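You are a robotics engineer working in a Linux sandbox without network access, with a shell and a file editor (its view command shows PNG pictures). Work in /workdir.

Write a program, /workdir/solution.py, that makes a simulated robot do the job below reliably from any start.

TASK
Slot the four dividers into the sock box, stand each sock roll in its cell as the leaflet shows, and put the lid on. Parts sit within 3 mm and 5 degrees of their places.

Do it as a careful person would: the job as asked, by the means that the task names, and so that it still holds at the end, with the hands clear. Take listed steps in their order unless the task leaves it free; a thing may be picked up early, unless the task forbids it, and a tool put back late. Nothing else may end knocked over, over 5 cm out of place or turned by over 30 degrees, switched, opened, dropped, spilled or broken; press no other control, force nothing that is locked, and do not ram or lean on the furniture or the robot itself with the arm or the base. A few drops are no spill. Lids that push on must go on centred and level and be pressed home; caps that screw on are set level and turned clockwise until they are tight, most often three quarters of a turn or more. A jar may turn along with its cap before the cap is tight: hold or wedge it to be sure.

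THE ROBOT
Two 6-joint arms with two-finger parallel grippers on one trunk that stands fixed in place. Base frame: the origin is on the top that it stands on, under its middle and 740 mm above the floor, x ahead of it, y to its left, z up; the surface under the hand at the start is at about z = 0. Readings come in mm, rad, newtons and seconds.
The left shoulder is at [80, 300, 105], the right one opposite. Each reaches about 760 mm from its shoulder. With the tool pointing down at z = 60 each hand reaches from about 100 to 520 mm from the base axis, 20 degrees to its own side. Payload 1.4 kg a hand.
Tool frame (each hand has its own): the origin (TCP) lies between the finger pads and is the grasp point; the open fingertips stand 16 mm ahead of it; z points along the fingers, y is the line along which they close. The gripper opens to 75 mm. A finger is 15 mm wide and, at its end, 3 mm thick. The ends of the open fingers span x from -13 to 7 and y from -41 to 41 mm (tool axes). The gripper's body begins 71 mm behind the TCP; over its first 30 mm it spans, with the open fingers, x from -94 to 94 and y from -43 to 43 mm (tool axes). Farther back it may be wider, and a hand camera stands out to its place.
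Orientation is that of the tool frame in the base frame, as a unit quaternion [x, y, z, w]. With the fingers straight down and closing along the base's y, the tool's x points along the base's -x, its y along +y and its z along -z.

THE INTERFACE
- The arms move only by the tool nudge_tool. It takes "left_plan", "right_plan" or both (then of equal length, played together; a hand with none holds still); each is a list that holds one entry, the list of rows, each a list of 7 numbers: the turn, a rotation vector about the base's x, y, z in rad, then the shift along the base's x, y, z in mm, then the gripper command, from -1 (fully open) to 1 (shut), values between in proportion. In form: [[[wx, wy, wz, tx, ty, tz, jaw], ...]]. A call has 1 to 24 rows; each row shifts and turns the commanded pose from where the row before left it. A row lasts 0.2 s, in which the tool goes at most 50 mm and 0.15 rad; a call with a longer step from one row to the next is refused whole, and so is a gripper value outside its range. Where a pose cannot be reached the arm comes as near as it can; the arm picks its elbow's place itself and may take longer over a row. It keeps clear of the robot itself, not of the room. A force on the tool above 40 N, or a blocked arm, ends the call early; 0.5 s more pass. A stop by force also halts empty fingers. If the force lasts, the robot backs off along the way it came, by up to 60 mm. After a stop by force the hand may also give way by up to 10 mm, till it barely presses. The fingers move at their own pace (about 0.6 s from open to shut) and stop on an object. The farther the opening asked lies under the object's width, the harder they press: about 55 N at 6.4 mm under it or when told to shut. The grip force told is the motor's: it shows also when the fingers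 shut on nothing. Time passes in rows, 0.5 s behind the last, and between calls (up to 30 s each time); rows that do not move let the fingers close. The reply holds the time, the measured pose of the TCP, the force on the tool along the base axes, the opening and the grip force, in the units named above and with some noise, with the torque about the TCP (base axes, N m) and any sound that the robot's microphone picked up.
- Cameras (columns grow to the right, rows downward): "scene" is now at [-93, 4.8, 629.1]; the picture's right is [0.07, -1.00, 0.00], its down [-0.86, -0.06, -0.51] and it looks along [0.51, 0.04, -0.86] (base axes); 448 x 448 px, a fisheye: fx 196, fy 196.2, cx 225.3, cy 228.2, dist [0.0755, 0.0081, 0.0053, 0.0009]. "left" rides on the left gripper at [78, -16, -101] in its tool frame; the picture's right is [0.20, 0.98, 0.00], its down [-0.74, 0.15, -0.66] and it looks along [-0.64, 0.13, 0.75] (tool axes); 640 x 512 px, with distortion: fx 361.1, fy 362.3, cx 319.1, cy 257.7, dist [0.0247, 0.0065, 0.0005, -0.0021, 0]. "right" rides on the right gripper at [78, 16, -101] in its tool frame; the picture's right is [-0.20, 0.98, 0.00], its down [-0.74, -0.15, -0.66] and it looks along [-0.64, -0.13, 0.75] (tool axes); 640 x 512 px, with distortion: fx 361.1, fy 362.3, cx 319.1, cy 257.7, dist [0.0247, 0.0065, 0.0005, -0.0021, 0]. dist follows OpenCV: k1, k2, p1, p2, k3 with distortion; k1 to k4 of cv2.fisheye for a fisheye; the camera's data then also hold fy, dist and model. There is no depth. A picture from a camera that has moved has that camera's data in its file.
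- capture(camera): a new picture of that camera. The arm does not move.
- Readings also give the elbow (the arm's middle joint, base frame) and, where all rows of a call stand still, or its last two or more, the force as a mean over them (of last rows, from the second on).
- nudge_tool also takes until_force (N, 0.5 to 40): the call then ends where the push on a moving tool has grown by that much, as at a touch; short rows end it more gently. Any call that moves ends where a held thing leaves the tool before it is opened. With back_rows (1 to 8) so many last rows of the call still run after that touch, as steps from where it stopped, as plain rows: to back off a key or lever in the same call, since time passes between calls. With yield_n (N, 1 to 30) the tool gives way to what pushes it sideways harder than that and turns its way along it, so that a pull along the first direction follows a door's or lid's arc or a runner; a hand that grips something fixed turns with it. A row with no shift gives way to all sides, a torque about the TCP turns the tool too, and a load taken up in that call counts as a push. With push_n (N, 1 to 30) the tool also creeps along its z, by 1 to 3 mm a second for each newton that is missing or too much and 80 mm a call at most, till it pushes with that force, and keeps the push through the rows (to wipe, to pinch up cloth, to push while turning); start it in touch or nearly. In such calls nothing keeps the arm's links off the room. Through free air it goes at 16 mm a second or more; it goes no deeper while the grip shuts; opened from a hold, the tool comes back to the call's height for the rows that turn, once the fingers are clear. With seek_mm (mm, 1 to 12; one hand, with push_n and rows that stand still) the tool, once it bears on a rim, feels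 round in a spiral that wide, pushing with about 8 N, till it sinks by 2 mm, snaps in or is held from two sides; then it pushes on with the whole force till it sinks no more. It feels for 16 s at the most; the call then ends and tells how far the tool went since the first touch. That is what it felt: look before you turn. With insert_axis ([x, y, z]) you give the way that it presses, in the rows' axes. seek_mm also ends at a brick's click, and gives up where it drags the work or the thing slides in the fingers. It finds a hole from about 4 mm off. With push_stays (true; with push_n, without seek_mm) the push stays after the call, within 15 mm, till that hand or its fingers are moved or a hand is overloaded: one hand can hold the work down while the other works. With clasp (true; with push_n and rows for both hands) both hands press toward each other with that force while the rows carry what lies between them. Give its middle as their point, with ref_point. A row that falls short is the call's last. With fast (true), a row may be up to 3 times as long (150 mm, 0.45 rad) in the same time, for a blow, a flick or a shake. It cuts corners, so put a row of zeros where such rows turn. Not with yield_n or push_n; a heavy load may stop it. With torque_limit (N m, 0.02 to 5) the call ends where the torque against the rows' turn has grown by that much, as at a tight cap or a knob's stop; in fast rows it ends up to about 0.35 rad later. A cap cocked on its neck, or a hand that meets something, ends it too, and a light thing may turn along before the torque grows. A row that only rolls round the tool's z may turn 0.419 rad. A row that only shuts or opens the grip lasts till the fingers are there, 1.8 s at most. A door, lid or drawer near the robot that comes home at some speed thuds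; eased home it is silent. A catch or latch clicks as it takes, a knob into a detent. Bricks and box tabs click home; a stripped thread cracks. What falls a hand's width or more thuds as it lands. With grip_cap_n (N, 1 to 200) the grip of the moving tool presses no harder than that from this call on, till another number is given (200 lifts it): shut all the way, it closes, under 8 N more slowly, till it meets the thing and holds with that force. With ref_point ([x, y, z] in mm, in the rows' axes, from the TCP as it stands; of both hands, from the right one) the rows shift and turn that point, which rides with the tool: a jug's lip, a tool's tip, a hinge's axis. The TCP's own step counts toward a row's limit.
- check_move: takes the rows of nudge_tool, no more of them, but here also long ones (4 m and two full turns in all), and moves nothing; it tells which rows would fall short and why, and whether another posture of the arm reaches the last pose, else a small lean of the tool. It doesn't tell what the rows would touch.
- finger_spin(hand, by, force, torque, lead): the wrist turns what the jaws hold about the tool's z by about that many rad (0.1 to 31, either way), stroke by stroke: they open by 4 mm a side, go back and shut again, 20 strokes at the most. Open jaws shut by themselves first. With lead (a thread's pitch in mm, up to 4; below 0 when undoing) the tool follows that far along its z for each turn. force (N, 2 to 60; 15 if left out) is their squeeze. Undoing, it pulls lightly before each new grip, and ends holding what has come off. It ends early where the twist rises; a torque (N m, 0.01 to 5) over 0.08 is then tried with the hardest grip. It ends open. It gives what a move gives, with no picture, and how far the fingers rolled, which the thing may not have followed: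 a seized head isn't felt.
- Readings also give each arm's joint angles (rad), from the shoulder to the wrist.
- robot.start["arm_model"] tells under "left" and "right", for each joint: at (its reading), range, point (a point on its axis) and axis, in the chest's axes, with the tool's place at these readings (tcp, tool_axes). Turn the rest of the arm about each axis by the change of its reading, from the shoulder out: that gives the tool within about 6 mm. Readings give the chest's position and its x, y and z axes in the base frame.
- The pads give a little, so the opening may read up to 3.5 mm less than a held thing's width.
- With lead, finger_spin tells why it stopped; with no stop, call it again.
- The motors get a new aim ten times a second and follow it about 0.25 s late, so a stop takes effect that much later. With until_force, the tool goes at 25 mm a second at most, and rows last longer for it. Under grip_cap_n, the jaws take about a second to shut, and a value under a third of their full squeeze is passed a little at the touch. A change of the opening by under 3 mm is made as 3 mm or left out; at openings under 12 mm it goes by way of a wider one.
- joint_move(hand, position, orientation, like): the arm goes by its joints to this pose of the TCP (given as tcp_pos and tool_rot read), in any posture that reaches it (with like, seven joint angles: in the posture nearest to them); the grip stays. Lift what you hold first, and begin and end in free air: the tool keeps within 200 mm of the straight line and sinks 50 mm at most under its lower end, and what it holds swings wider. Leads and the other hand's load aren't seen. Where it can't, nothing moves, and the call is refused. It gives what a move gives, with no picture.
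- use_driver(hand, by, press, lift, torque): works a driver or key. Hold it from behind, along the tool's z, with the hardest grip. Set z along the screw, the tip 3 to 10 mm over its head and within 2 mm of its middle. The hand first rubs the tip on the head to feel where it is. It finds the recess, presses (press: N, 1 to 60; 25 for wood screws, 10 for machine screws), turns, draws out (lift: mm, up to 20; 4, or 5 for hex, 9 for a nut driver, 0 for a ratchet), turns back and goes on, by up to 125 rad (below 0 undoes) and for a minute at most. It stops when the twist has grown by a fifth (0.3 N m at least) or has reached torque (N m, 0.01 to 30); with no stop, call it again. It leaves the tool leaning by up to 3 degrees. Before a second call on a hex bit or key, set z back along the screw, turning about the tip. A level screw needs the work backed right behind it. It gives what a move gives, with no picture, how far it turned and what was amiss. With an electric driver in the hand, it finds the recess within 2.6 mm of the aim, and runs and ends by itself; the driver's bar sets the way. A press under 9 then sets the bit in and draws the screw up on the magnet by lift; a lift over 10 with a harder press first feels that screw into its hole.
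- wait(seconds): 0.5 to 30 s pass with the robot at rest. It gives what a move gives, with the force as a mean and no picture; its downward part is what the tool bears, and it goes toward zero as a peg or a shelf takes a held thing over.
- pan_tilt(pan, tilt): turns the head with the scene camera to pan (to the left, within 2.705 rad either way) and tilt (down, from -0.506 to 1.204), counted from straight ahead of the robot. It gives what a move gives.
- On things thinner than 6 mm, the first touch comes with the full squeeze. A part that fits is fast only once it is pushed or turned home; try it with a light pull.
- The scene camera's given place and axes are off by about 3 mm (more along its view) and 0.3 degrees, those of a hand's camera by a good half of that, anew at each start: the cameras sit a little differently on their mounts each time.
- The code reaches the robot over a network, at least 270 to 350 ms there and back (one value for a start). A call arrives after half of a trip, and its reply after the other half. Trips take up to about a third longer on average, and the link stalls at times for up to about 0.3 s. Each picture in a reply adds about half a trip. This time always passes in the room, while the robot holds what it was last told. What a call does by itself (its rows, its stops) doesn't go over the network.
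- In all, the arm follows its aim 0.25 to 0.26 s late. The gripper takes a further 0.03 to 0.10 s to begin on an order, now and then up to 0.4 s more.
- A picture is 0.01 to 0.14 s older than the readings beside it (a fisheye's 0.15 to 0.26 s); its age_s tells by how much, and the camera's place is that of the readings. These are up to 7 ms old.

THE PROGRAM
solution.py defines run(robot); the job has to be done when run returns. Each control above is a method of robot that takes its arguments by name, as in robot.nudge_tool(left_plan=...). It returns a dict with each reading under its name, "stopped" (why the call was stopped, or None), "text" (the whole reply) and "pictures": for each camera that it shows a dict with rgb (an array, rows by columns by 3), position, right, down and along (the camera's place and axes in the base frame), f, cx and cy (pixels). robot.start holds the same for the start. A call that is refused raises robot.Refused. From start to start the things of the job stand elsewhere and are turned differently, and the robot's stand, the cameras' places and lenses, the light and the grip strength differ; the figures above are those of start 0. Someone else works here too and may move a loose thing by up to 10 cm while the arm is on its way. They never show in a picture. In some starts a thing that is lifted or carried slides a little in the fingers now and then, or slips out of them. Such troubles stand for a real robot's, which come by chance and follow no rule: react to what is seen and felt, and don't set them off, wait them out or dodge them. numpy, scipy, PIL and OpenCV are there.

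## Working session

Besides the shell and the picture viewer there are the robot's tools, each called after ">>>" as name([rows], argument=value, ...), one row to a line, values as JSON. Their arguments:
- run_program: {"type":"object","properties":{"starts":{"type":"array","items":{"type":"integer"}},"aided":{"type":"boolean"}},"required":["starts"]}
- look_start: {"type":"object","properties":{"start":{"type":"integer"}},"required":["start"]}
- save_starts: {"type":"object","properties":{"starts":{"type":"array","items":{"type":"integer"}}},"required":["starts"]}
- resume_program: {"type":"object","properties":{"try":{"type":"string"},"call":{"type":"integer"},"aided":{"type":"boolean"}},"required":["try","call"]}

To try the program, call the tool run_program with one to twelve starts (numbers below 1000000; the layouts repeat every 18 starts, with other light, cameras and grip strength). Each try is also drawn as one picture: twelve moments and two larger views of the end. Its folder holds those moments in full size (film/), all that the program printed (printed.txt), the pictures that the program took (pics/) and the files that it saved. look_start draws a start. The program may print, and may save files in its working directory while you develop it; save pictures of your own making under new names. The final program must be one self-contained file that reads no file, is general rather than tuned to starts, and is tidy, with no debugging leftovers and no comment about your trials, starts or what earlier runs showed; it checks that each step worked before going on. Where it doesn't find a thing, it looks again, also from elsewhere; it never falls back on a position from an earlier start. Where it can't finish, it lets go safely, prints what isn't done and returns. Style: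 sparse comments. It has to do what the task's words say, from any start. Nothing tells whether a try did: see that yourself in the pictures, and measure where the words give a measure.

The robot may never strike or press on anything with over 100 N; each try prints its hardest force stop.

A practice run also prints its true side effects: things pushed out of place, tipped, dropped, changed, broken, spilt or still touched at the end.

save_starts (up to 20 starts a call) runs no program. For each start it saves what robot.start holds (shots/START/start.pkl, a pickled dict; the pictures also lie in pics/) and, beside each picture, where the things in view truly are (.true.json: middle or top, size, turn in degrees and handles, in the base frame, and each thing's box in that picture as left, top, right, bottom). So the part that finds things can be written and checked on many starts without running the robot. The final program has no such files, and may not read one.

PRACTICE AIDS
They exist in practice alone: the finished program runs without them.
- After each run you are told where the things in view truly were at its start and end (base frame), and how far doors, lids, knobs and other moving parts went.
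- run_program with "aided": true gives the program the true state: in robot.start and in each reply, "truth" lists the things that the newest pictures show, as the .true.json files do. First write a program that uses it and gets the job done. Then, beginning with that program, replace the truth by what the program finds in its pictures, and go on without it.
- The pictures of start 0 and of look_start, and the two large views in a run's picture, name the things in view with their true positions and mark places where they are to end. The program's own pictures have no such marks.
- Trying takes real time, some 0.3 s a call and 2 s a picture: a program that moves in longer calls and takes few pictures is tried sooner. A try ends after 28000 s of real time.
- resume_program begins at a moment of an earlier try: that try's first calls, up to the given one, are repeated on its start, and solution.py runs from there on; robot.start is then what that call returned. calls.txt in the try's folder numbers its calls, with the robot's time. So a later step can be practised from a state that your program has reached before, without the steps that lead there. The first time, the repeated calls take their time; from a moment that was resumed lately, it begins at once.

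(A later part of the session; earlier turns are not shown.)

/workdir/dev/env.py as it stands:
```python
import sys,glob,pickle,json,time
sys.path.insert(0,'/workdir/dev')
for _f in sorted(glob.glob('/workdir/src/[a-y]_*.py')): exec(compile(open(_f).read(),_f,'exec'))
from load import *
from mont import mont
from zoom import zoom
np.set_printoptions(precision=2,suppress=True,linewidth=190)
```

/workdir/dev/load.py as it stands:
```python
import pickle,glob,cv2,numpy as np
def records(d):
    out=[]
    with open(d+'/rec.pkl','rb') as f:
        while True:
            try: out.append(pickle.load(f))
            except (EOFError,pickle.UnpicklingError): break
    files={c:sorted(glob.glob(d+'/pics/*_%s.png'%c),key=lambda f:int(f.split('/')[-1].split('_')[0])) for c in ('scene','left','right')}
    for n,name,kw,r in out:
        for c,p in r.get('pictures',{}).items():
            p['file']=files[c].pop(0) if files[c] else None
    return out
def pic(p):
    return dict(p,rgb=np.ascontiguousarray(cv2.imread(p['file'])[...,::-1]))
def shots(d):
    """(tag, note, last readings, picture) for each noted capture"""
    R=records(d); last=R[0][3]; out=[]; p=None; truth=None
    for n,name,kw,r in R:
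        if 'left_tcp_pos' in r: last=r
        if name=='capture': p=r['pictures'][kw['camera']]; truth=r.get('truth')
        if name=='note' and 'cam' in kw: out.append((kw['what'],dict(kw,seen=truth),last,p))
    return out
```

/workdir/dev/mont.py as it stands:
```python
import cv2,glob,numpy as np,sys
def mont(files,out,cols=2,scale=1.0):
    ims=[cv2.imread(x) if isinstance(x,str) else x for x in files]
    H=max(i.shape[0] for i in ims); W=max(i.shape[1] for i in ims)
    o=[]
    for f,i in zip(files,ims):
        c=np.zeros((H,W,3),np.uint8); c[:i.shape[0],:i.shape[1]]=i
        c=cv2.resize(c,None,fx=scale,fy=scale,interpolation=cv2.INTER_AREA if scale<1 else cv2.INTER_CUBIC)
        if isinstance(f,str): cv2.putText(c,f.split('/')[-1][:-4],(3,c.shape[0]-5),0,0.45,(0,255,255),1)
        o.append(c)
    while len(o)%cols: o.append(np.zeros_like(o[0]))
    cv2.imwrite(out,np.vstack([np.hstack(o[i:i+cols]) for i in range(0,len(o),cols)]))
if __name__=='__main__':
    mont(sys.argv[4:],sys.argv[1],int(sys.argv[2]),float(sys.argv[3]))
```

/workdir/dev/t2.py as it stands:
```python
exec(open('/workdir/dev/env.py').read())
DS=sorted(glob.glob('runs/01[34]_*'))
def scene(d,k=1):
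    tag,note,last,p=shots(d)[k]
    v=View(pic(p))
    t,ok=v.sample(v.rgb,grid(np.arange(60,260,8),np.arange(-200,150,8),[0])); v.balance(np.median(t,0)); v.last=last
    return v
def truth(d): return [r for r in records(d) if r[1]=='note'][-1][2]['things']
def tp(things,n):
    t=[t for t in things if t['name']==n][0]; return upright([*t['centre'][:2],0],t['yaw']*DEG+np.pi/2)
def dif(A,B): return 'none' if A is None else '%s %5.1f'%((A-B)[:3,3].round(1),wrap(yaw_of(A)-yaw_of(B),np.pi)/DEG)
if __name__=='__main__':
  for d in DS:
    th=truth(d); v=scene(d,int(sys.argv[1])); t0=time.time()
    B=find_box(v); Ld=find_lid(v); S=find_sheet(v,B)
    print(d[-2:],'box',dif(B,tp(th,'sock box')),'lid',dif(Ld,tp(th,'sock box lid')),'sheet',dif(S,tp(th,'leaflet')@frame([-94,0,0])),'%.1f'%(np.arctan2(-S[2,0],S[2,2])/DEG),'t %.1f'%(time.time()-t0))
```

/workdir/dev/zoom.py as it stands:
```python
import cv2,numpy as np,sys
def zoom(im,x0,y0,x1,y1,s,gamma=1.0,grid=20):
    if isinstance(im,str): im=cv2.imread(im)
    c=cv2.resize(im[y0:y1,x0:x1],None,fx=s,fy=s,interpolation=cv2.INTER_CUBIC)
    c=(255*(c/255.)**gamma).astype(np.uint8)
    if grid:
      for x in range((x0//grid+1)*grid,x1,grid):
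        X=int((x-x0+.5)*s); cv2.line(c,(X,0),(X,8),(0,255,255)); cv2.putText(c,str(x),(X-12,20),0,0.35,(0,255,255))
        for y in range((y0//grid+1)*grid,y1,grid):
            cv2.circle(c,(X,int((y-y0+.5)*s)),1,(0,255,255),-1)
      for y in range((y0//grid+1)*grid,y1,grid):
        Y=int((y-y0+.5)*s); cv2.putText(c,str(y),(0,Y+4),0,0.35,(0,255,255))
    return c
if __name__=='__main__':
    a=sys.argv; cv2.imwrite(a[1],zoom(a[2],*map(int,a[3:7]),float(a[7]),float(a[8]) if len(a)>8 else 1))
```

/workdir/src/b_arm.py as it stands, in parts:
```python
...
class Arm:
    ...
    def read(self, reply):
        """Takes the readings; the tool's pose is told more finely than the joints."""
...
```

View /workdir/runs/020_start27/film.png

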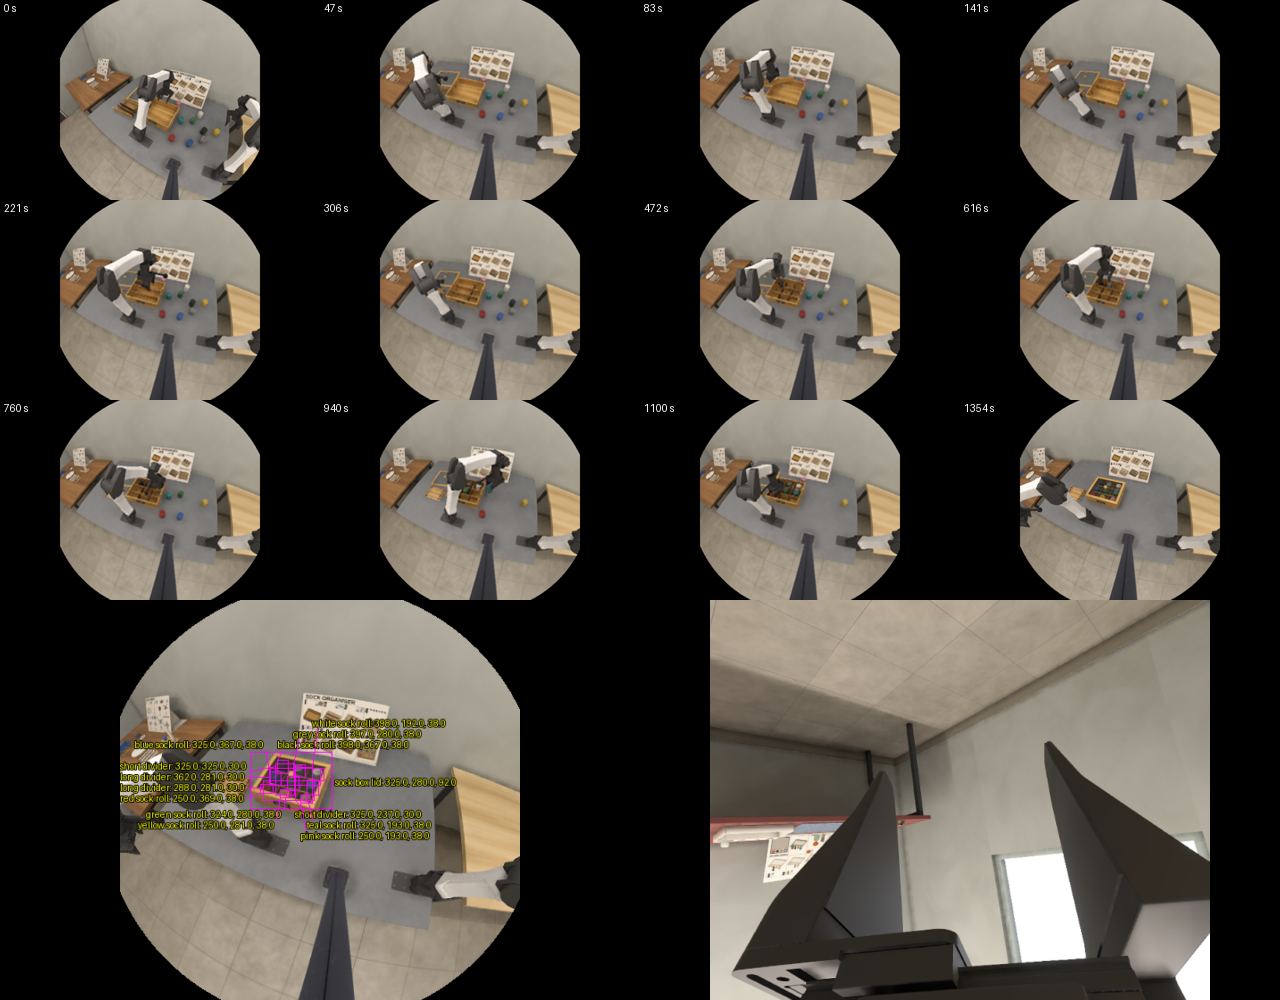

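```bash
cd /workdir; grep -v '^  *File\|^    *[~^]' runs/020_start29/log.txt | sed -n '20,62p' | cut -c1-170; echo; grep -n "ROLL\|CHECKPOINT\|cover" runs/020_start27/log.txt | cut -c1-200; grep ROLL runs/020_start25/log.txt
```

```text
     fit 33: hits 53 share 0.91 strain 8.1 d [ 0.2  2.9  0.  -3.5 -1.9 -2.6] sd [0.1 0.4 0.2 0.4 0.3 2.2]
 35 left  slot:1192                          box ok hits 137 share 0.87 strain  2.9 moved [ 0.2  0.2 -1. ] [-0.   0.1  0.3] tcp [339.7 306.4 132.8] w 3.0 F [ 5.4 -0.5  2.
     glide 36 slot:1193 left [-0.2 -0.1 -0.   0.1  0.2 -0.5] F [ 5.9 -0.1  1.9]
     glide 37 slot:1193 left [-0.1 -0.1 -0.1  0.  -0.2  0.1] F [ 5.8 -1.1  1.3]
     glide 38 slot:1194 left [ 0.1 -0.   0.  -0.3 -0.2  1.4] F [4.7 0.4 1.8]
     glide 39 slot:1195 left [ 0.  -0.   0.3 -0.4  0.7 -0.2] F [-5.   0.2 -2.3]
     glide 40 slot:1197 left [ 0.1  0.1  0.2 -0.4 -0.6 -0. ] F [-0.5 -0.4  2.4]
 41 left  slot:1198                          box ok hits 109 share 0.81 strain  3.2 moved [-1.  -1.5  0.4] [ 0.   0.1 -0.3] tcp [358.  306.6 106. ] w 3.0 F [-0.5 -0.4  2.
     glide 42 slot:1199 left [ 0.   0.  -0.1  0.2 -1.1  0.1] F [-0.4 -1.   2.1]
     glide 43 slot:1199 left [ 0.2  0.   0.1 -0.1  0.2 -0.1] F [ 5.8 -0.9  0.3]
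     glide 44 slot:1199 left [0.1 0.  0.  0.2 0.2 0.8] F [-1.3  0.7  2.5]
     glide 45 slot:1199 left [ 0.1 -0.   0.  -0.2  0.1 -0.3] F [-1.3 -0.1  2. ]
     glide 46 slot:1200 left [ 0.1 -0.  -0.1 -0.1 -0.   0.3] F [-0.8 -0.4  2.4]
     glide 47 slot:1200 left [ 0.1  0.   0.1 -0.6  0.5  0. ] F [-2.  -0.2  0.2]
     glide 48 slot:1200 left [ 0.1  0.   0.1 -0.2  0.1  0.7] F [-0.5 -0.2  2.5]
     glide 49 slot:1200 left [ 0.1  0.1  0.1 -0.4  0.6 -0.2] F [ 2.1 -0.2  2.1]
     glide 50 slot:1200 left [-0.3 -0.2  0.1  0.   0.4  0.4] F [2.8 0.2 2.3]
     glide 51 slot:1200 left [ 0.   0.  -0.1 -0.1  0.2 -0.3] F [ 5.  -0.8  1.2]
     glide 52 slot:1200 left [ 0.1  0.   0.1 -0.6  0.4  0.6] F [-0.1 -0.4  2.4]
     glide 53 slot:1200 left [-0.   0.1 -0.1  0.3  0.3  0.2] F [ 0.7 -0.4  2.2]
     glide 54 slot:1200 left [ 0.1 -0.3  0.1 -1.1  0.3 -0.2] F [-3.3  0.2  0.4]
     glide 55 slot:1200 left [-0.1 -0.1 -0.  -0.1  0.3  0.4] F [-0.5  0.9  1.9]
     glide 56 slot:1200 left [-0.1  0.2 -0.1  0.7  0.6  1.1] F [-0.4  2.   6.2]
     glide 57 slot:1200 left [-0.1 -0.  -0.1  0.4  0.5  2.9] F [ 2.3  1.2 11.8]
     glide 58 slot:1200 left [ 0.1 -0.3  0.1 -0.   1.6  6.7] F [ 0.3  0.6 23.8]
Traceback (most recent call last):
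<run_path>.Trouble: the long divider does not go in


6:CHECKPOINT call 15 step 0 cpu 4
46:CHECKPOINT call 66 step 1 cpu 8
82:CHECKPOINT call 112 step 2 cpu 9
117:CHECKPOINT call 156 step 3 cpu 11
148:CHECKPOINT call 196 step 4 cpu 12
162:     ROLL black off [-2.3 -0.5  0. ] tool [ 2.3 -0.2 -0.4] score 0.53
170:     ROLL black off [-2.2  0.2  0. ] tool [ 2.1  0.5 -0.4] score 0.53
178:     ROLL black off [-1.8  0.1  0. ] tool [ 1.7  0.4 -0.3] score 0.52
186:     ROLL black off [ 0.5 -0.7  0. ] tool [-0.3 -0.8  0.1] score 0.53
187:CHECKPOINT call 297 step 5 cpu 15
198:     ROLL grey off [2.2 1.1 0. ] tool [-2.1  1.2  0.4] score 0.54
206:     ROLL grey off [ 3.8 -0.1  0. ] tool [-3.8  0.1  0.7] score 0.56
214:     ROLL grey off [-1.2 -0.2  0. ] tool [ 1.1 -0.2 -0.2] score 0.56
215:CHECKPOINT call 375 step 6 cpu 17
226:     ROLL white off [-1.5  1.1  0. ] tool [ 1.7  0.8 -0.3] score 0.50
234:     ROLL white off [-0.  -0.1  0. ] tool [-0.  -0.1  0. ] score 0.51
235:CHECKPOINT call 418 step 7 cpu 18
246:     ROLL blue off [-0.3  2.   0. ] tool [-0.1  2.   0. ] score 0.56
254:     ROLL blue off [1.  0.5 0. ] tool [-1.   0.3  0.2] score 0.54
255:CHECKPOINT call 467 step 8 cpu 20
266:     ROLL green off [0.6 0.8 0. ] tool [-0.5  0.8  0.1] score 0.54
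267:CHECKPOINT call 494 step 9 cpu 21
278:     ROLL teal off [1.1 0.1 0. ] tool [-1.   0.4  0.2] score 0.55
279:CHECKPOINT call 520 step 10 cpu 22
290:     ROLL red off [-1.3  2.6  0. ] tool [ 0.8  2.8 -0.1] score 0.55
298:     ROLL red off [4.4 1.9 0. ] tool [-4.6  1.   0.8] score 0.53
306:     ROLL red off [1.5 0.9 0. ] tool [-1.6  0.6  0.3] score 0.53
314:     ROLL red off [0.4 1.7 0. ] tool [-0.7  1.6  0.1] score 0.54
321:CHECKPOINT call 622 step 11 cpu 24
341:     ROLL yellow off [-0.5  1.   0. ] tool [ 0.6  1.  -0.1] score 0.55
342:CHECKPOINT call 667 step 12 cpu 26
353:     ROLL pink off [-0.7  0.8  0. ] tool [ 0.9  0.5 -0.2] score 0.56
354:CHECKPOINT call 689 step 13 cpu 27
355:691 left  cover:1302                         box -- hits   0 share 0.00 strain  0.0 moved [-0.2  0.7 -0.6] [-0.1  0.   0.2] tcp [395.4 527.2 187.7] w 75.1 F [-5.1 -3.7 -3.5] rolls 1
358:693 left  cover:1305/take:1119               box -- hits   0 share 0.00 strain  0.0 moved [-0.  0. -0.] [-0.  0.  0.] tcp [453.7 580.   94.7] w 75.1 F [-9.7 -6.7 -3.3] rolls 1
359:     glide 696 cover:1305/take:1122/grasp:1128 left [-0.1  0.2 -0.1 -0.6 -0.7  1.9] F [-9.5 -8.5 -3.3]
360:     settle cover:1305/take:1122/grasp:1129 calls 2 from [-0.1  0.2 -0.1 -0.6 -0.7  1.9] to [-0.1 -0.2 -0.2 -0.7 -0.4  0.4] F [-9.9 -7.8 -2.1]
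361:     settle cover:1305/take:1122/grasp:1131 calls 3 from [ 0.1 -0.4 -0.2 -0.8 -0.3 -1.7] to [ 0.1  0.1 -0.3 -0.6 -0.2 -0.4] F [9.9 8.7 1.2]
363:707 left  cover:1312                         box ok hits  99 share 0.95 strain  0.4 moved [ 0.1 -0.1 -0.1] [-0.1 -0.   0.1] tcp [331.5 282.4 143.8] w 26.9 F [5.6 0.6 0.9] rolls 1
364:     glide 708 cover:1313 left [ 0.3 -0.1  0.3 -0.  -0.7 -0.9] F [-1.4 -0.8  1. ]
365:     settle cover:1314 calls 5 from [ 0.3 -0.1  0.3 -0.  -0.7 -0.9] to [-0.1 -0.   0.   0.1 -0.3 -0.3] F [4.6 0.2 0.5]
367:714 left  cover:1315                         box ok hits  85 share 0.89 strain  0.8 moved [-0.1  0.1 -0.2] [ 0.1  0.  -0.1] tcp [335.2 283.6 136.9] w 26.9 F [4.6 0.2 0.5] rolls 1
368:     glide 715 cover:1316 left [-0.1  0.1  0.1  0.8 -0.   0.3] F [ 3.8 -0.4  0.4]
369:     settle cover:1317 calls 2 from [-0.1  0.1  0.1  0.8 -0.   0.3] to [-0.1  0.1  0.1 -0.4 -0.1  0.1] F [ 5.3  0.4 -0.2]
371:718 left  cover:1318                         box -- hits   0 share 0.00 strain  0.0 moved [-0.   0.   0.1] [-0. -0. -0.] tcp [335.  282.9 115.5] w 26.9 F [ 5.3  0.4 -0.2] rolls 1
372:     glide 719 cover:1319 left [ 0.1  0.1  0.1  0.7 -0.7  1.2] F [ 4.4 -0.8 11.7]
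374:720 left  cover:1320                         box -- hits   0 share 0.00 strain  0.0 moved [-0.  0.  0.] [-0. -0. -0.] tcp [335.1 283.9 106.6] w 26.9 F [ 4.4 -0.8 11.7] rolls 1
376:725 left  cover:1326                         box ok hits 125 share 0.51 strain 39.6 moved [ 1.1  0.4 -3.5] [0.1 0.6 0.3] tcp [254.4 277.3 212.4] w 74.8 F [-0.3  1.1 -3.4] rolls 1
377:727 left  cover:1326                         box ok hits 130 share 0.50 strain 17.5 moved [ 0.  -0.5  0.8] [ 0.3  0.1 -0.3] tcp [285.8 337.9 186.6] w 74.8 F [-2.8 -2.  -3.7] rolls 1
378:CHECKPOINT call 729 step 99 cpu 29
     ROLL black off [-0.3 -0.6  0. ] tool [ 0.4 -0.5 -0.1] score 0.54
     ROLL grey off [-2.7  1.9  0. ] tool [ 2.7  1.7 -0.5] score 0.55
     ROLL grey off [-1.   0.3  0. ] tool [ 1.   0.2 -0.2] score 0.56
     ROLL white off [-2.2  2.8  0. ] tool [ 2.8  2.1 -0.5] score 0.53
     ROLL white off [-1.2  0.4  0. ] tool [ 1.2  0.1 -0.2] score 0.50
```

```bash
cd /workdir && cat > dev/t34.py <<'E'
exec(open('/workdir/dev/env.py').read())
d=sys.argv[1]; lo,hi=int(sys.argv[2]),int(sys.argv[3]); key=sys.argv[4]
for n,name,kw,r in records(d):
    if lo<=n<=hi and 'truth' in r:
        print(n,name[:5],'tcp',np.round(r.get('left_tcp_pos',[0]),0),'w',r.get('left_width'),'F',r.get('left_wrist_force'),[(t['centre'],t['yaw'],t['tilt'],t['foot_top_z']) for t in r['truth'] if key in t['name']])
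E
python3 dev/t34.py runs/020_start29 24 58 long | cut -c1-230 | awk 'NR<14 || NR>30'; python3 dev/t34.py runs/020_start27 205 297 black | cut -c1-200
```

```text
24 nudge tcp [297. 443. 103.] w 75.1 F [0.9, -0.1, 1.1] [([346.0, 539.0, 24.0], -84.0, 0, [0.0, 48.0]), ([296.0, 540.0, 32.0], -90.0, 0, [8.0, 56.0])]
25 nudge tcp [297. 443. 103.] w 15.1 F [0.0, -0.3, 0.9] [([346.0, 539.0, 24.0], -84.0, 0, [0.0, 48.0]), ([296.0, 540.0, 32.0], -90.0, 0, [8.0, 56.0])]
26 nudge tcp [297. 466.  76.] w 15.1 F [-1.8, -2.4, 0.5] [([346.0, 539.0, 24.0], -84.0, 0, [0.0, 48.0]), ([296.0, 540.0, 32.0], -90.0, 0, [8.0, 56.0])]
27 nudge tcp [298. 466.  46.] w 15.1 F [-0.5, 0.5, 2.4] [([346.0, 539.0, 24.0], -84.0, 0, [0.0, 48.0]), ([296.0, 540.0, 32.0], -90.0, 0, [8.0, 56.0])]
28 nudge tcp [298. 466.  46.] w 15.1 F [0.6, 0.7, 2.1] [([346.0, 539.0, 24.0], -84.0, 0, [0.0, 48.0]), ([296.0, 540.0, 32.0], -90.0, 0, [8.0, 56.0])]
29 nudge tcp [297. 466.  46.] w 3.2 F [-0.8, -0.1, -0.3] [([346.0, 539.0, 24.0], -84.0, 0, [0.0, 48.0]), ([296.0, 540.0, 32.0], -90.0, 0, [8.0, 56.0])]
30 nudge tcp [296. 465.  60.] w 3.2 F [0.9, 0.2, -3.9] [([346.0, 539.0, 24.0], -84.0, 0, [0.0, 48.0]), ([296.0, 540.0, 45.0], -90.0, 0, [21.0, 70.0])]
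31 nudge tcp [297. 464. 134.] w 3.2 F [-0.3, -0.6, -4.1] [([346.0, 539.0, 24.0], -84.0, 0, [0.0, 48.0]), ([296.0, 539.0, 119.0], -90.0, 0, [95.0, 143.0])]
32 nudge tcp [338. 371. 131.] w 3.0 F [4.2, 1.4, 0.3] [([346.0, 539.0, 24.0], -84.0, 0, [0.0, 48.0]), ([374.0, 313.0, 110.0], 121.0, 3, [80.0, 141.0])]
33 captu tcp [0] w None F None [([346.0, 539.0, 24.0], -84.0, 0, [0.0, 48.0]), ([373.0, 313.0, 110.0], 121.0, 3, [80.0, 141.0])]
34 nudge tcp [344. 298. 130.] w 3.0 F [5.4, -0.5, 2.0] [([346.0, 539.0, 24.0], -84.0, 0, [0.0, 48.0]), ([362.0, 231.0, 110.0], 106.0, 2, [83.0, 138.0])]
35 captu tcp [0] w None F None [([346.0, 539.0, 24.0], -84.0, 0, [0.0, 48.0]), ([362.0, 231.0, 110.0], 106.0, 2, [83.0, 138.0])]
36 nudge tcp [344. 297. 125.] w 3.0 F [5.9, -0.1, 1.9] [([346.0, 539.0, 24.0], -84.0, 0, [0.0, 48.0]), ([361.0, 230.0, 106.0], 105.0, 2, [79.0, 133.0])]
54 nudge tcp [363. 301.  58.] w 3.0 F [-3.3, 0.2, 0.4] [([346.0, 539.0, 24.0], -84.0, 0, [0.0, 48.0]), ([362.0, 231.0, 39.0], 90.0, 1, [12.0, 67.0])]
55 nudge tcp [363. 300.  54.] w 3.0 F [-0.5, 0.9, 1.9] [([346.0, 539.0, 24.0], -84.0, 0, [0.0, 48.0]), ([362.0, 231.0, 35.0], 90.0, 1, [8.0, 63.0])]
56 nudge tcp [362. 300.  50.] w 3.0 F [-0.4, 2.0, 6.2] [([346.0, 539.0, 24.0], -84.0, 0, [0.0, 48.0]), ([362.0, 230.0, 32.0], 90.0, 1, [6.0, 58.0])]
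57 nudge tcp [362. 300.  46.] w 3.0 F [2.3, 1.2, 11.8] [([346.0, 539.0, 24.0], -84.0, 0, [0.0, 48.0]), ([362.0, 230.0, 30.0], 90.0, 0, [6.0, 54.0])]
58 nudge tcp [361. 300.  45.] w 3.0 F [0.3, 0.6, 23.8] [([346.0, 539.0, 24.0], -84.0, 0, [0.0, 48.0]), ([362.0, 230.0, 30.0], 90.0, 0, [6.0, 54.0])]
205 nudge tcp [332. -94. 126.] w 74.5 F [-1.6, 3.0, -1.8] [([338.0, -117.0, 32.0], 106.0, 0, [0.0, 64.0])]
206 nudge tcp [332. -94. 127.] w 65.6 F [-2.3, 2.4, -2.7] [([338.0, -117.0, 32.0], 106.0, 0, [0.0, 64.0])]
207 nudge tcp [ 330. -126.   99.] w 65.6 F [-1.2, 2.4, -0.3] [([338.0, -117.0, 32.0], 106.0, 0, [0.0, 64.0])]
208 nudge tcp [ 330. -126.   68.] w 65.6 F [0.4, 1.5, 2.3] [([338.0, -117.0, 32.0], 106.0, 0, [0.0, 64.0])]
209 nudge tcp [ 330. -126.   68.] w 65.6 F [0.8, -1.5, 1.0] [([338.0, -117.0, 32.0], 106.0, 0, [0.0, 64.0])]
210 nudge tcp [ 330. -126.   68.] w 46.6 F [1.2, -0.7, 2.6] [([338.0, -117.0, 32.0], 105.0, 0, [0.0, 64.0])]
211 nudge tcp [ 330. -123.  160.] w 46.6 F [-6.6, 7.8, -4.7] [([337.0, -116.0, 124.0], 105.0, 0, [92.0, 156.0])]
212 nudge tcp [390. 364. 154.] w 46.6 F [5.9, 0.7, 2.9] [([394.0, 363.0, 125.0], -135.0, 0, [92.0, 157.0])]
213 captu tcp [0] w None F None [([394.0, 363.0, 125.0], -135.0, 0, [92.0, 157.0])]
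214 nudge tcp [390. 367.  71.] w 46.6 F [-0.8, -0.3, 3.3] [([394.0, 366.0, 42.0], -135.0, 0, [10.0, 74.0])]
215 nudge tcp [391. 366.  71.] w 46.6 F [-4.7, -0.8, -1.4] [([395.0, 366.0, 42.0], -135.0, 0, [9.0, 74.0])]
216 nudge tcp [391. 368.  71.] w 46.6 F [-5.5, -1.0, -2.7] [([395.0, 367.0, 42.0], -134.0, 0, [10.0, 74.0])]
217 nudge tcp [390. 366.  72.] w 46.6 F [2.2, 0.8, -0.8] [([394.0, 367.0, 42.0], -134.0, 0, [10.0, 74.0])]
218 nudge tcp [390. 367.  71.] w 46.6 F [-4.5, -0.5, -2.3] [([394.0, 367.0, 42.0], -134.0, 0, [10.0, 74.0])]
219 nudge tcp [390. 367.  71.] w 46.6 F [-1.1, 0.7, -2.5] [([394.0, 367.0, 42.0], -134.0, 0, [10.0, 74.0])]
220 nudge tcp [391. 366.  69.] w 46.6 F [-0.7, 0.7, 1.7] [([395.0, 367.0, 40.0], -134.0, 0, [8.0, 72.0])]
221 nudge tcp [391. 366.  69.] w 46.6 F [-0.9, -0.2, -2.3] [([395.0, 367.0, 40.0], -134.0, 0, [8.0, 72.0])]
222 nudge tcp [391. 366.  69.] w 56.4 F [-2.6, 0.9, -2.0] [([395.0, 367.0, 38.0], -134.0, 0, [6.0, 70.0])]
223 nudge tcp [392. 366. 132.] w 56.4 F [-0.3, -0.2, -4.8] [([395.0, 367.0, 38.0], -134.0, 0, [6.0, 70.0])]
224 nudge tcp [336. 330. 174.] w 74.5 F [-2.7, -1.2, -2.9] [([395.0, 367.0, 38.0], -134.0, 0, [6.0, 70.0])]
225 captu tcp [0] w None F None [([395.0, 367.0, 38.0], -134.0, 0, [6.0, 70.0])]
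226 nudge tcp [336. 331. 174.] w 74.5 F [-2.7, -0.6, -3.9] [([395.0, 367.0, 38.0], -134.0, 0, [6.0, 70.0])]
227 nudge tcp [336. 331. 174.] w 57.5 F [0.1, -0.5, -0.3] [([395.0, 367.0, 38.0], -134.0, 0, [6.0, 70.0])]
228 nudge tcp [389. 365.  98.] w 57.5 F [4.4, 0.7, 2.2] [([395.0, 367.0, 38.0], -134.0, 0, [6.0, 70.0])]
229 nudge tcp [389. 365.  97.] w 57.5 F [3.5, 1.5, 1.4] [([395.0, 367.0, 38.0], -134.0, 0, [6.0, 70.0])]
230 nudge tcp [388. 364.  67.] w 57.5 F [-0.3, -0.1, 3.1] [([395.0, 367.0, 38.0], -134.0, 0, [6.0, 70.0])]
231 nudge tcp [388. 364.  67.] w 57.5 F [-1.4, 0.1, 1.6] [([395.0, 367.0, 38.0], -134.0, 0, [6.0, 70.0])]
232 nudge tcp [388. 365.  66.] w 57.5 F [-3.9, -0.7, 0.4] [([395.0, 367.0, 38.0], -134.0, 0, [6.0, 70.0])]
233 nudge tcp [389. 366.  67.] w 57.5 F [3.3, -0.5, 0.0] [([395.0, 367.0, 38.0], -134.0, 0, [6.0, 70.0])]
234 nudge tcp [389. 365.  67.] w 57.5 F [2.7, 1.5, -0.4] [([395.0, 367.0, 38.0], -134.0, 0, [6.0, 70.0])]
235 nudge tcp [389. 366.  67.] w 57.5 F [3.0, -0.1, -0.1] [([395.0, 367.0, 38.0], -134.0, 0, [6.0, 70.0])]
236 nudge tcp [388. 366.  67.] w 57.5 F [-5.0, -1.4, -1.5] [([395.0, 367.0, 38.0], -134.0, 0, [6.0, 70.0])]
237 nudge tcp [389. 366.  67.] w 46.6 F [-5.4, -1.4, -0.3] [([395.0, 367.0, 38.0], -134.0, 0, [6.0, 70.0])]
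238 nudge tcp [388. 366.  71.] w 46.6 F [0.9, -0.2, -4.4] [([395.0, 367.0, 41.0], -134.0, 0, [9.0, 73.0])]
239 nudge tcp [390. 367.  71.] w 46.6 F [-4.4, -1.6, -2.1] [([397.0, 368.0, 42.0], -134.0, 0, [10.0, 74.0])]
240 nudge tcp [390. 366.  71.] w 46.6 F [-3.5, -0.6, -1.2] [([397.0, 368.0, 42.0], -134.0, 0, [10.0, 74.0])]
241 nudge tcp [390. 366.  71.] w 46.6 F [-3.6, -0.8, -0.4] [([397.0, 368.0, 42.0], -134.0, 0, [10.0, 74.0])]
242 nudge tcp [391. 366.  71.] w 46.6 F [-5.6, 0.6, -2.3] [([398.0, 368.0, 42.0], -134.0, 0, [10.0, 74.0])]
243 nudge tcp [391. 367.  71.] w 46.6 F [-2.7, -1.2, -1.3] [([398.0, 368.0, 42.0], -134.0, 0, [10.0, 74.0])]
244 nudge tcp [389. 366.  68.] w 46.6 F [-4.6, -0.4, -0.6] [([395.0, 368.0, 40.0], -134.0, 1, [7.0, 72.0])]
245 nudge tcp [388. 367.  66.] w 46.6 F [-5.9, -2.9, 9.7] [([395.0, 368.0, 38.0], -134.0, 1, [6.0, 71.0])]
246 nudge tcp [388. 368.  67.] w 46.6 F [-5.0, -1.9, 0.9] [([395.0, 368.0, 38.0], -134.0, 0, [6.0, 70.0])]
247 nudge tcp [388. 368.  67.] w 56.8 F [-0.9, -0.4, 0.5] [([395.0, 368.0, 38.0], -134.0, 0, [6.0, 70.0])]
248 nudge tcp [389. 368. 128.] w 56.8 F [-0.4, 0.7, -3.0] [([395.0, 368.0, 38.0], -134.0, 0, [6.0, 70.0])]
249 nudge tcp [336. 330. 171.] w 74.8 F [-5.2, 0.3, -4.3] [([395.0, 368.0, 38.0], -134.0, 0, [6.0, 70.0])]
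250 captu tcp [0] w None F None [([395.0, 368.0, 38.0], -134.0, 0, [6.0, 70.0])]
251 nudge tcp [336. 331. 171.] w 74.8 F [-4.3, -0.3, -4.1] [([395.0, 368.0, 38.0], -134.0, 0, [6.0, 70.0])]
252 nudge tcp [336. 331. 171.] w 57.8 F [-4.1, -2.2, -2.9] [([395.0, 368.0, 38.0], -134.0, 0, [6.0, 70.0])]
253 nudge tcp [388. 366.  97.] w 57.8 F [2.4, 0.9, 0.4] [([395.0, 368.0, 38.0], -134.0, 0, [6.0, 70.0])]
254 nudge tcp [389. 366.  66.] w 57.8 F [-2.1, -0.8, 1.2] [([395.0, 368.0, 38.0], -134.0, 0, [6.0, 70.0])]
255 nudge tcp [389. 366.  67.] w 57.8 F [3.8, 0.4, -0.3] [([395.0, 368.0, 38.0], -134.0, 0, [6.0, 70.0])]
256 nudge tcp [389. 366.  67.] w 57.8 F [4.3, -0.2, -0.4] [([395.0, 368.0, 38.0], -134.0, 0, [6.0, 70.0])]
257 nudge tcp [389. 367.  67.] w 57.8 F [4.1, -0.5, 0.4] [([395.0, 368.0, 38.0], -134.0, 0, [6.0, 70.0])]
258 nudge tcp [388. 366.  67.] w 57.8 F [6.1, 0.0, 0.7] [([395.0, 368.0, 38.0], -134.0, 0, [6.0, 70.0])]
259 nudge tcp [387. 367.  66.] w 57.8 F [-0.1, -1.3, -2.6] [([395.0, 368.0, 38.0], -134.0, 0, [6.0, 70.0])]
260 nudge tcp [387. 366.  67.] w 46.6 F [-4.0, -1.3, -0.8] [([395.0, 368.0, 39.0], -134.0, 0, [7.0, 71.0])]
261 nudge tcp [387. 367.  71.] w 46.6 F [1.4, -0.2, -4.3] [([395.0, 368.0, 42.0], -134.0, 0, [10.0, 74.0])]
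262 nudge tcp [389. 366.  70.] w 46.6 F [-3.9, -0.1, -1.1] [([396.0, 368.0, 42.0], -134.0, 0, [10.0, 74.0])]
263 nudge tcp [389. 366.  70.] w 46.6 F [-0.5, 0.5, -1.5] [([396.0, 368.0, 42.0], -134.0, 0, [10.0, 74.0])]
264 nudge tcp [390. 366.  71.] w 46.6 F [-5.5, 0.3, -2.3] [([397.0, 368.0, 43.0], -134.0, 0, [11.0, 75.0])]
265 nudge tcp [390. 366.  71.] w 46.6 F [-1.8, 0.5, -2.4] [([397.0, 368.0, 43.0], -134.0, 0, [11.0, 75.0])]
266 nudge tcp [390. 366.  71.] w 46.6 F [-0.5, 0.1, -2.6] [([397.0, 368.0, 43.0], -134.0, 0, [11.0, 75.0])]
267 nudge tcp [390. 366.  72.] w 46.6 F [-3.1, 0.9, -1.3] [([398.0, 368.0, 44.0], -134.0, 0, [11.0, 76.0])]
268 nudge tcp [388. 365.  66.] w 46.6 F [0.4, 1.3, 6.8] [([395.0, 368.0, 38.0], -134.0, 0, [6.0, 70.0])]
269 nudge tcp [388. 365.  66.] w 46.6 F [-0.6, -0.7, 3.8] [([395.0, 368.0, 38.0], -134.0, 0, [6.0, 70.0])]
270 nudge tcp [389. 365.  65.] w 56.8 F [-5.9, 0.2, -2.8] [([395.0, 368.0, 38.0], -134.0, 0, [6.0, 70.0])]
271 nudge tcp [390. 365. 127.] w 56.8 F [-0.5, 0.6, -2.9] [([395.0, 368.0, 38.0], -134.0, 0, [6.0, 70.0])]
272 nudge tcp [336. 329. 172.] w 74.8 F [-5.3, 0.6, -3.8] [([395.0, 368.0, 38.0], -134.0, 0, [6.0, 70.0])]
273 captu tcp [0] w None F None [([395.0, 368.0, 38.0], -134.0, 0, [6.0, 70.0])]
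274 nudge tcp [336. 329. 172.] w 74.8 F [0.0, -0.4, -0.7] [([395.0, 368.0, 38.0], -134.0, 0, [6.0, 70.0])]
275 nudge tcp [336. 329. 172.] w 57.8 F [-1.5, 1.0, -1.6] [([395.0, 368.0, 38.0], -134.0, 0, [6.0, 70.0])]
276 nudge tcp [388. 364.  97.] w 57.8 F [1.6, 1.7, 2.8] [([395.0, 368.0, 38.0], -134.0, 0, [6.0, 70.0])]
277 nudge tcp [388. 365.  66.] w 57.8 F [-0.4, -0.4, 3.0] [([395.0, 368.0, 38.0], -134.0, 0, [6.0, 70.0])]
278 nudge tcp [389. 364.  67.] w 57.8 F [-4.2, 0.3, -1.9] [([395.0, 368.0, 38.0], -134.0, 0, [6.0, 70.0])]
279 nudge tcp [388. 366.  65.] w 57.8 F [-1.1, -0.6, 1.7] [([395.0, 368.0, 38.0], -134.0, 0, [6.0, 70.0])]
280 nudge tcp [390. 365.  68.] w 57.8 F [-0.4, 0.4, -4.0] [([395.0, 368.0, 38.0], -134.0, 0, [6.0, 70.0])]
281 nudge tcp [388. 364.  65.] w 57.8 F [0.2, 0.9, 1.7] [([395.0, 368.0, 38.0], -134.0, 0, [6.0, 70.0])]
282 nudge tcp [390. 366.  67.] w 57.8 F [-5.0, -0.3, -1.7] [([395.0, 368.0, 38.0], -134.0, 0, [6.0, 70.0])]
283 nudge tcp [391. 366.  68.] w 57.8 F [1.1, 0.2, 0.9] [([395.0, 368.0, 38.0], -134.0, 0, [6.0, 70.0])]
284 nudge tcp [391. 365.  68.] w 46.6 F [-1.0, 0.5, 0.5] [([396.0, 367.0, 38.0], -135.0, 0, [6.0, 70.0])]
285 nudge tcp [390. 365.  71.] w 46.6 F [1.1, 0.1, -4.0] [([395.0, 366.0, 41.0], -135.0, 0, [8.0, 73.0])]
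286 nudge tcp [391. 366.  71.] w 46.6 F [-2.9, -0.5, 0.0] [([396.0, 367.0, 42.0], -135.0, 0, [10.0, 74.0])]
287 nudge tcp [392. 366.  72.] w 46.6 F [-5.2, -1.5, -2.2] [([398.0, 367.0, 42.0], -135.0, 0, [10.0, 74.0])]
288 nudge tcp [393. 366.  72.] w 46.6 F [-5.4, -1.5, -1.5] [([398.0, 367.0, 42.0], -135.0, 0, [10.0, 74.0])]
289 nudge tcp [391. 365.  70.] w 46.6 F [5.0, 0.3, -0.1] [([397.0, 366.0, 41.0], -135.0, 1, [8.0, 73.0])]
290 nudge tcp [393. 365.  73.] w 46.6 F [0.7, 0.4, -1.3] [([399.0, 367.0, 43.0], -135.0, 0, [11.0, 75.0])]
291 nudge tcp [392. 366.  72.] w 46.6 F [4.0, -0.3, 1.0] [([398.0, 367.0, 42.0], -135.0, 0, [10.0, 74.0])]
292 nudge tcp [392. 365.  68.] w 46.6 F [0.1, 0.9, 7.7] [([398.0, 367.0, 38.0], -135.0, 0, [6.0, 70.0])]
293 nudge tcp [393. 365.  68.] w 46.6 F [-6.3, 0.4, -0.2] [([398.0, 367.0, 38.0], -135.0, 0, [6.0, 70.0])]
294 nudge tcp [393. 364.  68.] w 56.4 F [-2.5, -0.1, 0.3] [([398.0, 367.0, 38.0], -135.0, 0, [6.0, 70.0])]
295 nudge tcp [392. 365. 128.] w 56.4 F [0.4, 1.4, -3.6] [([398.0, 367.0, 38.0], -135.0, 0, [6.0, 70.0])]
296 nudge tcp [335. 328. 171.] w 74.5 F [-2.1, 0.3, -2.0] [([398.0, 367.0, 38.0], -135.0, 0, [6.0, 70.0])]
297 captu tcp [0] w None F None [([398.0, 367.0, 38.0], -135.0, 0, [6.0, 70.0])]
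```

```bash
cd /workdir && cat > dev/t35.py <<'E'
exec(open('/workdir/dev/t2.py').read().split("if __name__")[0])
for k,d in enumerate(DS):
    th=truth(d); L=[t for t in th if 'lid' in t['name']][0]; B=[t for t in th if t['name']=='sock box'][0]
    rl=[np.hypot(t['centre'][0]-80,t['centre'][1]-300) for t in th if 'roll' in t['name']]
    print(k,'box',B['centre'][:2],B['yaw'],'lid',L['centre'][:2],L['yaw'],'r %.0f'%np.hypot(L['centre'][0]-80,L['centre'][1]-300),'rolls r %.0f..%.0f'%(min(rl),max(rl)),'div',[(int(t['centre'][0]),int(t['centre'][1]),int(t['centre'][2])-24,int(t['yaw'])) for t in th if 'long' in t['name']])
E
python3 dev/t35.py; for k in 2 14 6; do echo == $k; grep -v 'glide\|settle' /tmp/fake$k/log.txt | grep -B14 Traceback | cut -c1-200; done
```

```text
0 box [325.0, 280.0] -90.0 lid [552.0, 682.0] -12.0 r 607 rolls r 166..603 div [(343, 561, 0, -97), (308, 587, 8, -90)]
1 box [325.0, 80.0] -90.0 lid [481.0, 429.0] -91.0 r 421 rolls r 230..748 div [(324, 433, 0, -89), (296, 390, 8, -90)]
2 box [325.0, 280.0] -90.0 lid [498.0, 611.0] 85.0 r 521 rolls r 132..614 div [(329, 642, 0, -87), (296, 590, 8, -90)]
3 box [325.0, 180.0] -90.0 lid [568.0, 528.0] -112.0 r 539 rolls r 281..687 div [(169, 473, 0, -90), (347, 468, 0, -99)]
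4 box [325.0, 280.0] -90.0 lid [550.0, 676.0] -71.0 r 602 rolls r 182..671 div [(351, 619, 0, -94), (316, 610, 0, -88)]
5 box [325.0, 180.0] -90.0 lid [556.0, 549.0] 10.0 r 537 rolls r 146..698 div [(132, 479, 0, -103), (373, 509, 0, -86)]
6 box [325.0, 280.0] -90.0 lid [592.0, 621.0] -176.0 r 604 rolls r 82..674 div [(169, 593, 0, -90), (351, 567, 0, -95)]
7 box [325.0, 280.0] -90.0 lid [522.0, 713.0] 158.0 r 605 rolls r 113..516 div [(262, 590, 8, -90), (309, 568, 8, -90)]
8 box [325.0, 180.0] -90.0 lid [550.0, 552.0] 140.0 r 533 rolls r 225..679 div [(338, 477, 0, -84), (296, 490, 8, -90)]
9 box [325.0, 280.0] -90.0 lid [459.0, 595.0] -83.0 r 480 rolls r 228..601 div [(157, 593, 0, -84), (296, 589, 8, -90)]
10 box [325.0, 280.0] -90.0 lid [536.0, 694.0] 162.0 r 603 rolls r 228..614 div [(330, 601, 0, -84), (296, 590, 8, -90)]
11 box [325.0, 230.0] -90.0 lid [524.0, 545.0] 85.0 r 507 rolls r 169..612 div [(346, 539, 0, -84), (296, 540, 8, -90)]
12 box [325.0, 180.0] -90.0 lid [590.0, 507.0] 84.0 r 550 rolls r 372..712 div [(262, 490, 8, -90), (157, 491, 0, -92)]
13 box [325.0, 280.0] -90.0 lid [578.0, 638.0] -139.0 r 602 rolls r 252..679 div [(138, 542, 0, -95), (334, 623, 0, -84)]
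14 box [325.0, 230.0] -90.0 lid [517.0, 628.0] 34.0 r 546 rolls r 221..657 div [(262, 540, 8, -90), (304, 535, 8, -85)]
15 box [325.0, 80.0] -90.0 lid [527.0, 430.0] 100.0 r 466 rolls r 243..796 div [(157, 405, 0, -86), (336, 369, 0, -91)]
16 box [357.0, 180.0] -135.0 lid [783.0, 250.0] -20.0 r 705 rolls r 144..512 div [(532, 444, 8, -135), (613, 428, 0, -119)]
17 box [325.0, 280.0] -90.0 lid [490.0, 688.0] -83.0 r 564 rolls r 89..577 div [(262, 580, 8, -90), (327, 594, 0, -91)]
== 2
321 left  stand:1273/find_rolls:1237         box -- hits   0 share 0.00 strain  0.0 moved [0. 0. 0.] [0. 0. 0.] tcp [493.1 608.2 143.9] w 75.0 F [0 0 0] rolls 8
324 left  stand:1273/find_rolls:1237         box -- hits   0 share 0.00 strain  0.0 moved [0. 0. 0.] [0. 0. 0.] tcp [ 76.3 -65.  162.9] w 75.0 F [0 0 0] rolls 8
326 left  stand:1273/find_rolls:1237         box -- hits   0 share 0.00 strain  0.0 moved [0. 0. 0.] [0. 0. 0.] tcp [ 13.2 167.7 163. ] w 75.0 F [0 0 0] rolls 8
328 left  stand:1273/find_rolls:1237         box -- hits   0 share 0.00 strain  0.0 moved [0. 0. 0.] [0. 0. 0.] tcp [  28.1 -135.6  157.3] w 75.0 F [0 0 0] rolls 9
     choose left black [129.   60.7   0. ] cost 41 [-2.3  3.9 51.9] (yaw -60 lean 35) (yaw 30 lean 35) t 0.2
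     choose left black [129.   60.7   0. ] cost 41 [-2.3  3.9 51.9] (yaw -60 lean 35) (yaw 30 lean 35) t 0.2
330 left  stand:1280/take:1119               box -- hits   0 share 0.00 strain  0.0 moved [0. 0. 0.] [0. 0. 0.] tcp [114.2  86.3 111.9] w 75.0 F [0 0 0] rolls 9
339 left  stand:1282/carry:1246              box ok hits  58 share 0.92 strain  0.0 moved [-0.   0.  -0.1] [-0.  0.  0.] tcp [400.4 370.2 148. ] w 47.1 F [0 0 0] rolls 9
346 left  stand:1285                         box ok hits 135 share 1.00 strain  0.0 moved [-0.   0.1  0. ] [ 0.  0. -0.] tcp [342.  333.6 166.9] w 75.0 F [0 0 0] rolls 8
     ROLL black off [0.2 0.3 0. ] tool [-0.2  0.3  0. ] score 0.67
CHECKPOINT call 346 step 5 cpu 36
     choose left grey [  49.9 -138.7    0. ] cost 28 [ 0.   3.2 53.3] (yaw -90 lean 15) (yaw -0 lean 15) t 0.2
     choose left grey [  49.9 -138.7    0. ] cost 28 [ 0.   3.2 53.3] (yaw -90 lean 15) (yaw -0 lean 15) t 0.2
348 left  stand:1280/take:1119               box -- hits   0 share 0.00 strain  0.0 moved [-0.1 -0.   0.1] [-0.  0. -0.] tcp [  49.8 -110.7  113.4] w 75.0 F [0 0 0] rolls 8
Traceback (most recent call last):
== 14
     fit 147: hits 167 share 0.97 strain 1.0 d [-0.   0.2  0.3  6.2  0.8 -1.3] sd [0.2 0.2 0.  0.6 0.2 0.6]
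158 left  slot:1189                          box ok hits 150 share 1.00 strain  0.3 moved [-0.1 -0.4  0.2] [-0.1  0.   0. ] tcp [169.8 144.3 134.5] w 3.0 F [0 0 0] rolls 4
     fit 158: hits 30 share 1.00 strain 0.1 d [ 0.   0.3  0.  -0.2  0.1 -0. ] sd [0.2 0.5 0.2 0.7 0.4 2.3]
160 left  slot:1192                          box ok hits 223 share 1.00 strain  0.5 moved [-0.3  0.6  0.1] [ 0.1  0.1 -0. ] tcp [256.4 300.1 134.4] w 3.0 F [0 0 0] rolls 4
166 left  slot:1198                          box ok hits 135 share 1.00 strain  0.1 moved [-0.  0.  0.] [-0. -0.  0.] tcp [254.2 280.1  81.2] w 3.0 F [0 0 0] rolls 4
183 left  slot:1205                          box ok hits 200 share 1.00 strain  0.1 moved [-0. -0.  0.] [-0.  0. -0.] tcp [254.7 272.3 157.9] w 75.0 F [0 0 0] rolls 4
CHECKPOINT call 183 step 4 cpu 12
185 left  stand:1273/find_rolls:1237         box -- hits   0 share 0.00 strain  0.0 moved [-0.1 -0.3 -0.2] [-0.  0. -0.] tcp [320.9 -65.8 157.2] w 75.0 F [0 0 0] rolls 6
187 left  stand:1273/find_rolls:1237         box -- hits   0 share 0.00 strain  0.0 moved [-0. -0. -0.] [-0.  0.  0.] tcp [ 69.7 -53.6 168. ] w 75.0 F [0 0 0] rolls 8
189 left  stand:1273/find_rolls:1237         box ok hits  90 share 1.00 strain  0.0 moved [-0.1 -0.1  0. ] [-0.  0. -0.] tcp [174.5  50.  168. ] w 75.0 F [0 0 0] rolls 8
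191 left  stand:1273/find_rolls:1237         box ok hits  83 share 1.00 strain  0.1 moved [ 0.1 -0.2  0.1] [-0.1  0.   0. ] tcp [ 86.6 124.2 168.2] w 75.0 F [0 0 0] rolls 9
     choose left black [  80.7 -102.8    0. ] cost 41 [ 1.2  4.4 51.9] (yaw -105 lean 35) (yaw 30 lean 35) t 0.2
     choose left black [  80.7 -102.8    0. ] cost 41 [ 1.2  4.4 51.9] (yaw -105 lean 35) (yaw 30 lean 35) t 0.2
193 left  stand:1280/take:1119               box -- hits   0 share 0.00 strain  0.0 moved [-0.1  0.1 -0.2] [ 0.1 -0.  -0. ] tcp [ 88.3 -74.1 111.7] w 75.0 F [0 0 0] rolls 9
Traceback (most recent call last):
== 6
     choose left white [522.  -16.1   0. ] cost 38 [-3.2  3.2 51.9] (yaw -45 lean 35) (yaw -30 lean 35) t 0.3
     choose left white [522.  -16.1   0. ] cost 38 [-3.2  3.2 51.9] (yaw -45 lean 35) (yaw -30 lean 35) t 0.2
226 left  stand:1280/take:1119               box -- hits   0 share 0.00 strain  0.0 moved [ 0.1 -0.   0. ] [-0. -0.  0.] tcp [501.3   4.9 112.2] w 75.0 F [0 0 0] rolls 7
235 left  stand:1282/carry:1246              box ok hits  61 share 1.00 strain  0.0 moved [-0.   0.  -0.1] [0. 0. 0.] tcp [399.1 199.9 148.5] w 47.1 F [0 0 0] rolls 7
242 left  stand:1285                         box ok hits 131 share 0.98 strain  0.1 moved [-0.1 -0.1 -0. ] [ 0.  0. -0.] tcp [338.7 226.9 166.6] w 75.0 F [0 0 0] rolls 6
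     ROLL white off [-0.3  0.3  0. ] tool [ 0.3  0.2 -0.1] score 0.67
CHECKPOINT call 242 step 7 cpu 17
     choose left blue [163.7 323.7   0. ] none
     choose left blue [163.7 323.7   0. ] none
     choose left blue [163.7 323.7   0. ] none
     choose left blue [163.7 323.7   0. ] none
     choose right blue [163.7 323.7   0. ] none
     choose right blue [163.7 323.7   0. ] none
     choose right blue [163.7 323.7   0. ] none
Traceback (most recent call last):
```

```bash
cd /workdir && python3 dev/mont.py /tmp/m.png 3 0.9 runs/020_start27/dbg/691.jpg runs/020_start27/dbg/693.jpg runs/020_start27/dbg/707.jpg runs/020_start27/dbg/718.jpg runs/020_start27/dbg/725.jpg runs/020_start27/dbg/688.jpg runs/020_start27/dbg/689.jpg 2>&1 | tail -1; ls runs/020_start27/dbg/*.jpg | tail -12; grep -A1 "cover" runs/020_start27/log.txt | grep " fit "
```

```text
AttributeError: 'NoneType' object has no attribute 'shape'
runs/020_start27/dbg/667.jpg
runs/020_start27/dbg/669.jpg
runs/020_start27/dbg/678.jpg
runs/020_start27/dbg/689.jpg
runs/020_start27/dbg/691.jpg
runs/020_start27/dbg/693.jpg
runs/020_start27/dbg/707.jpg
runs/020_start27/dbg/714.jpg
runs/020_start27/dbg/718.jpg
runs/020_start27/dbg/720.jpg
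runs/020_start27/dbg/725.jpg
runs/020_start27/dbg/727.jpg
     fit 693: hits 194 share 0.88 strain 0.2 d [-0.   0.1  0.2  0.3  2.5  0. ] sd [0.1 0.1 0.1 0.1 0.1 0.1]
     fit 707: hits 73 share 0.74 strain 0.1 d [ 0.1  0.2 -0.1 -0.8 -0.3  0.8] sd [0.1 0.2 0.2 0.2 0.8 0.2]
     fit 714: hits 74 share 0.75 strain 0.0 d [-0.   0.  -0.   0.   0.1 -0. ] sd [0.1 0.2 0.1 0.1 0.7 0.2]
     fit 718: hits 67 share 0.68 strain 0.0 d [-0.  0. -0.  0. -0.  0.] sd [0.1 0.2 0.1 0.1 0.7 0.2]
     fit 720: hits 66 share 0.68 strain 0.0 d [-0.   0.1 -0.  -0.1  0.   0. ] sd [0.1 0.2 0.2 0.2 0.8 0.2]
```

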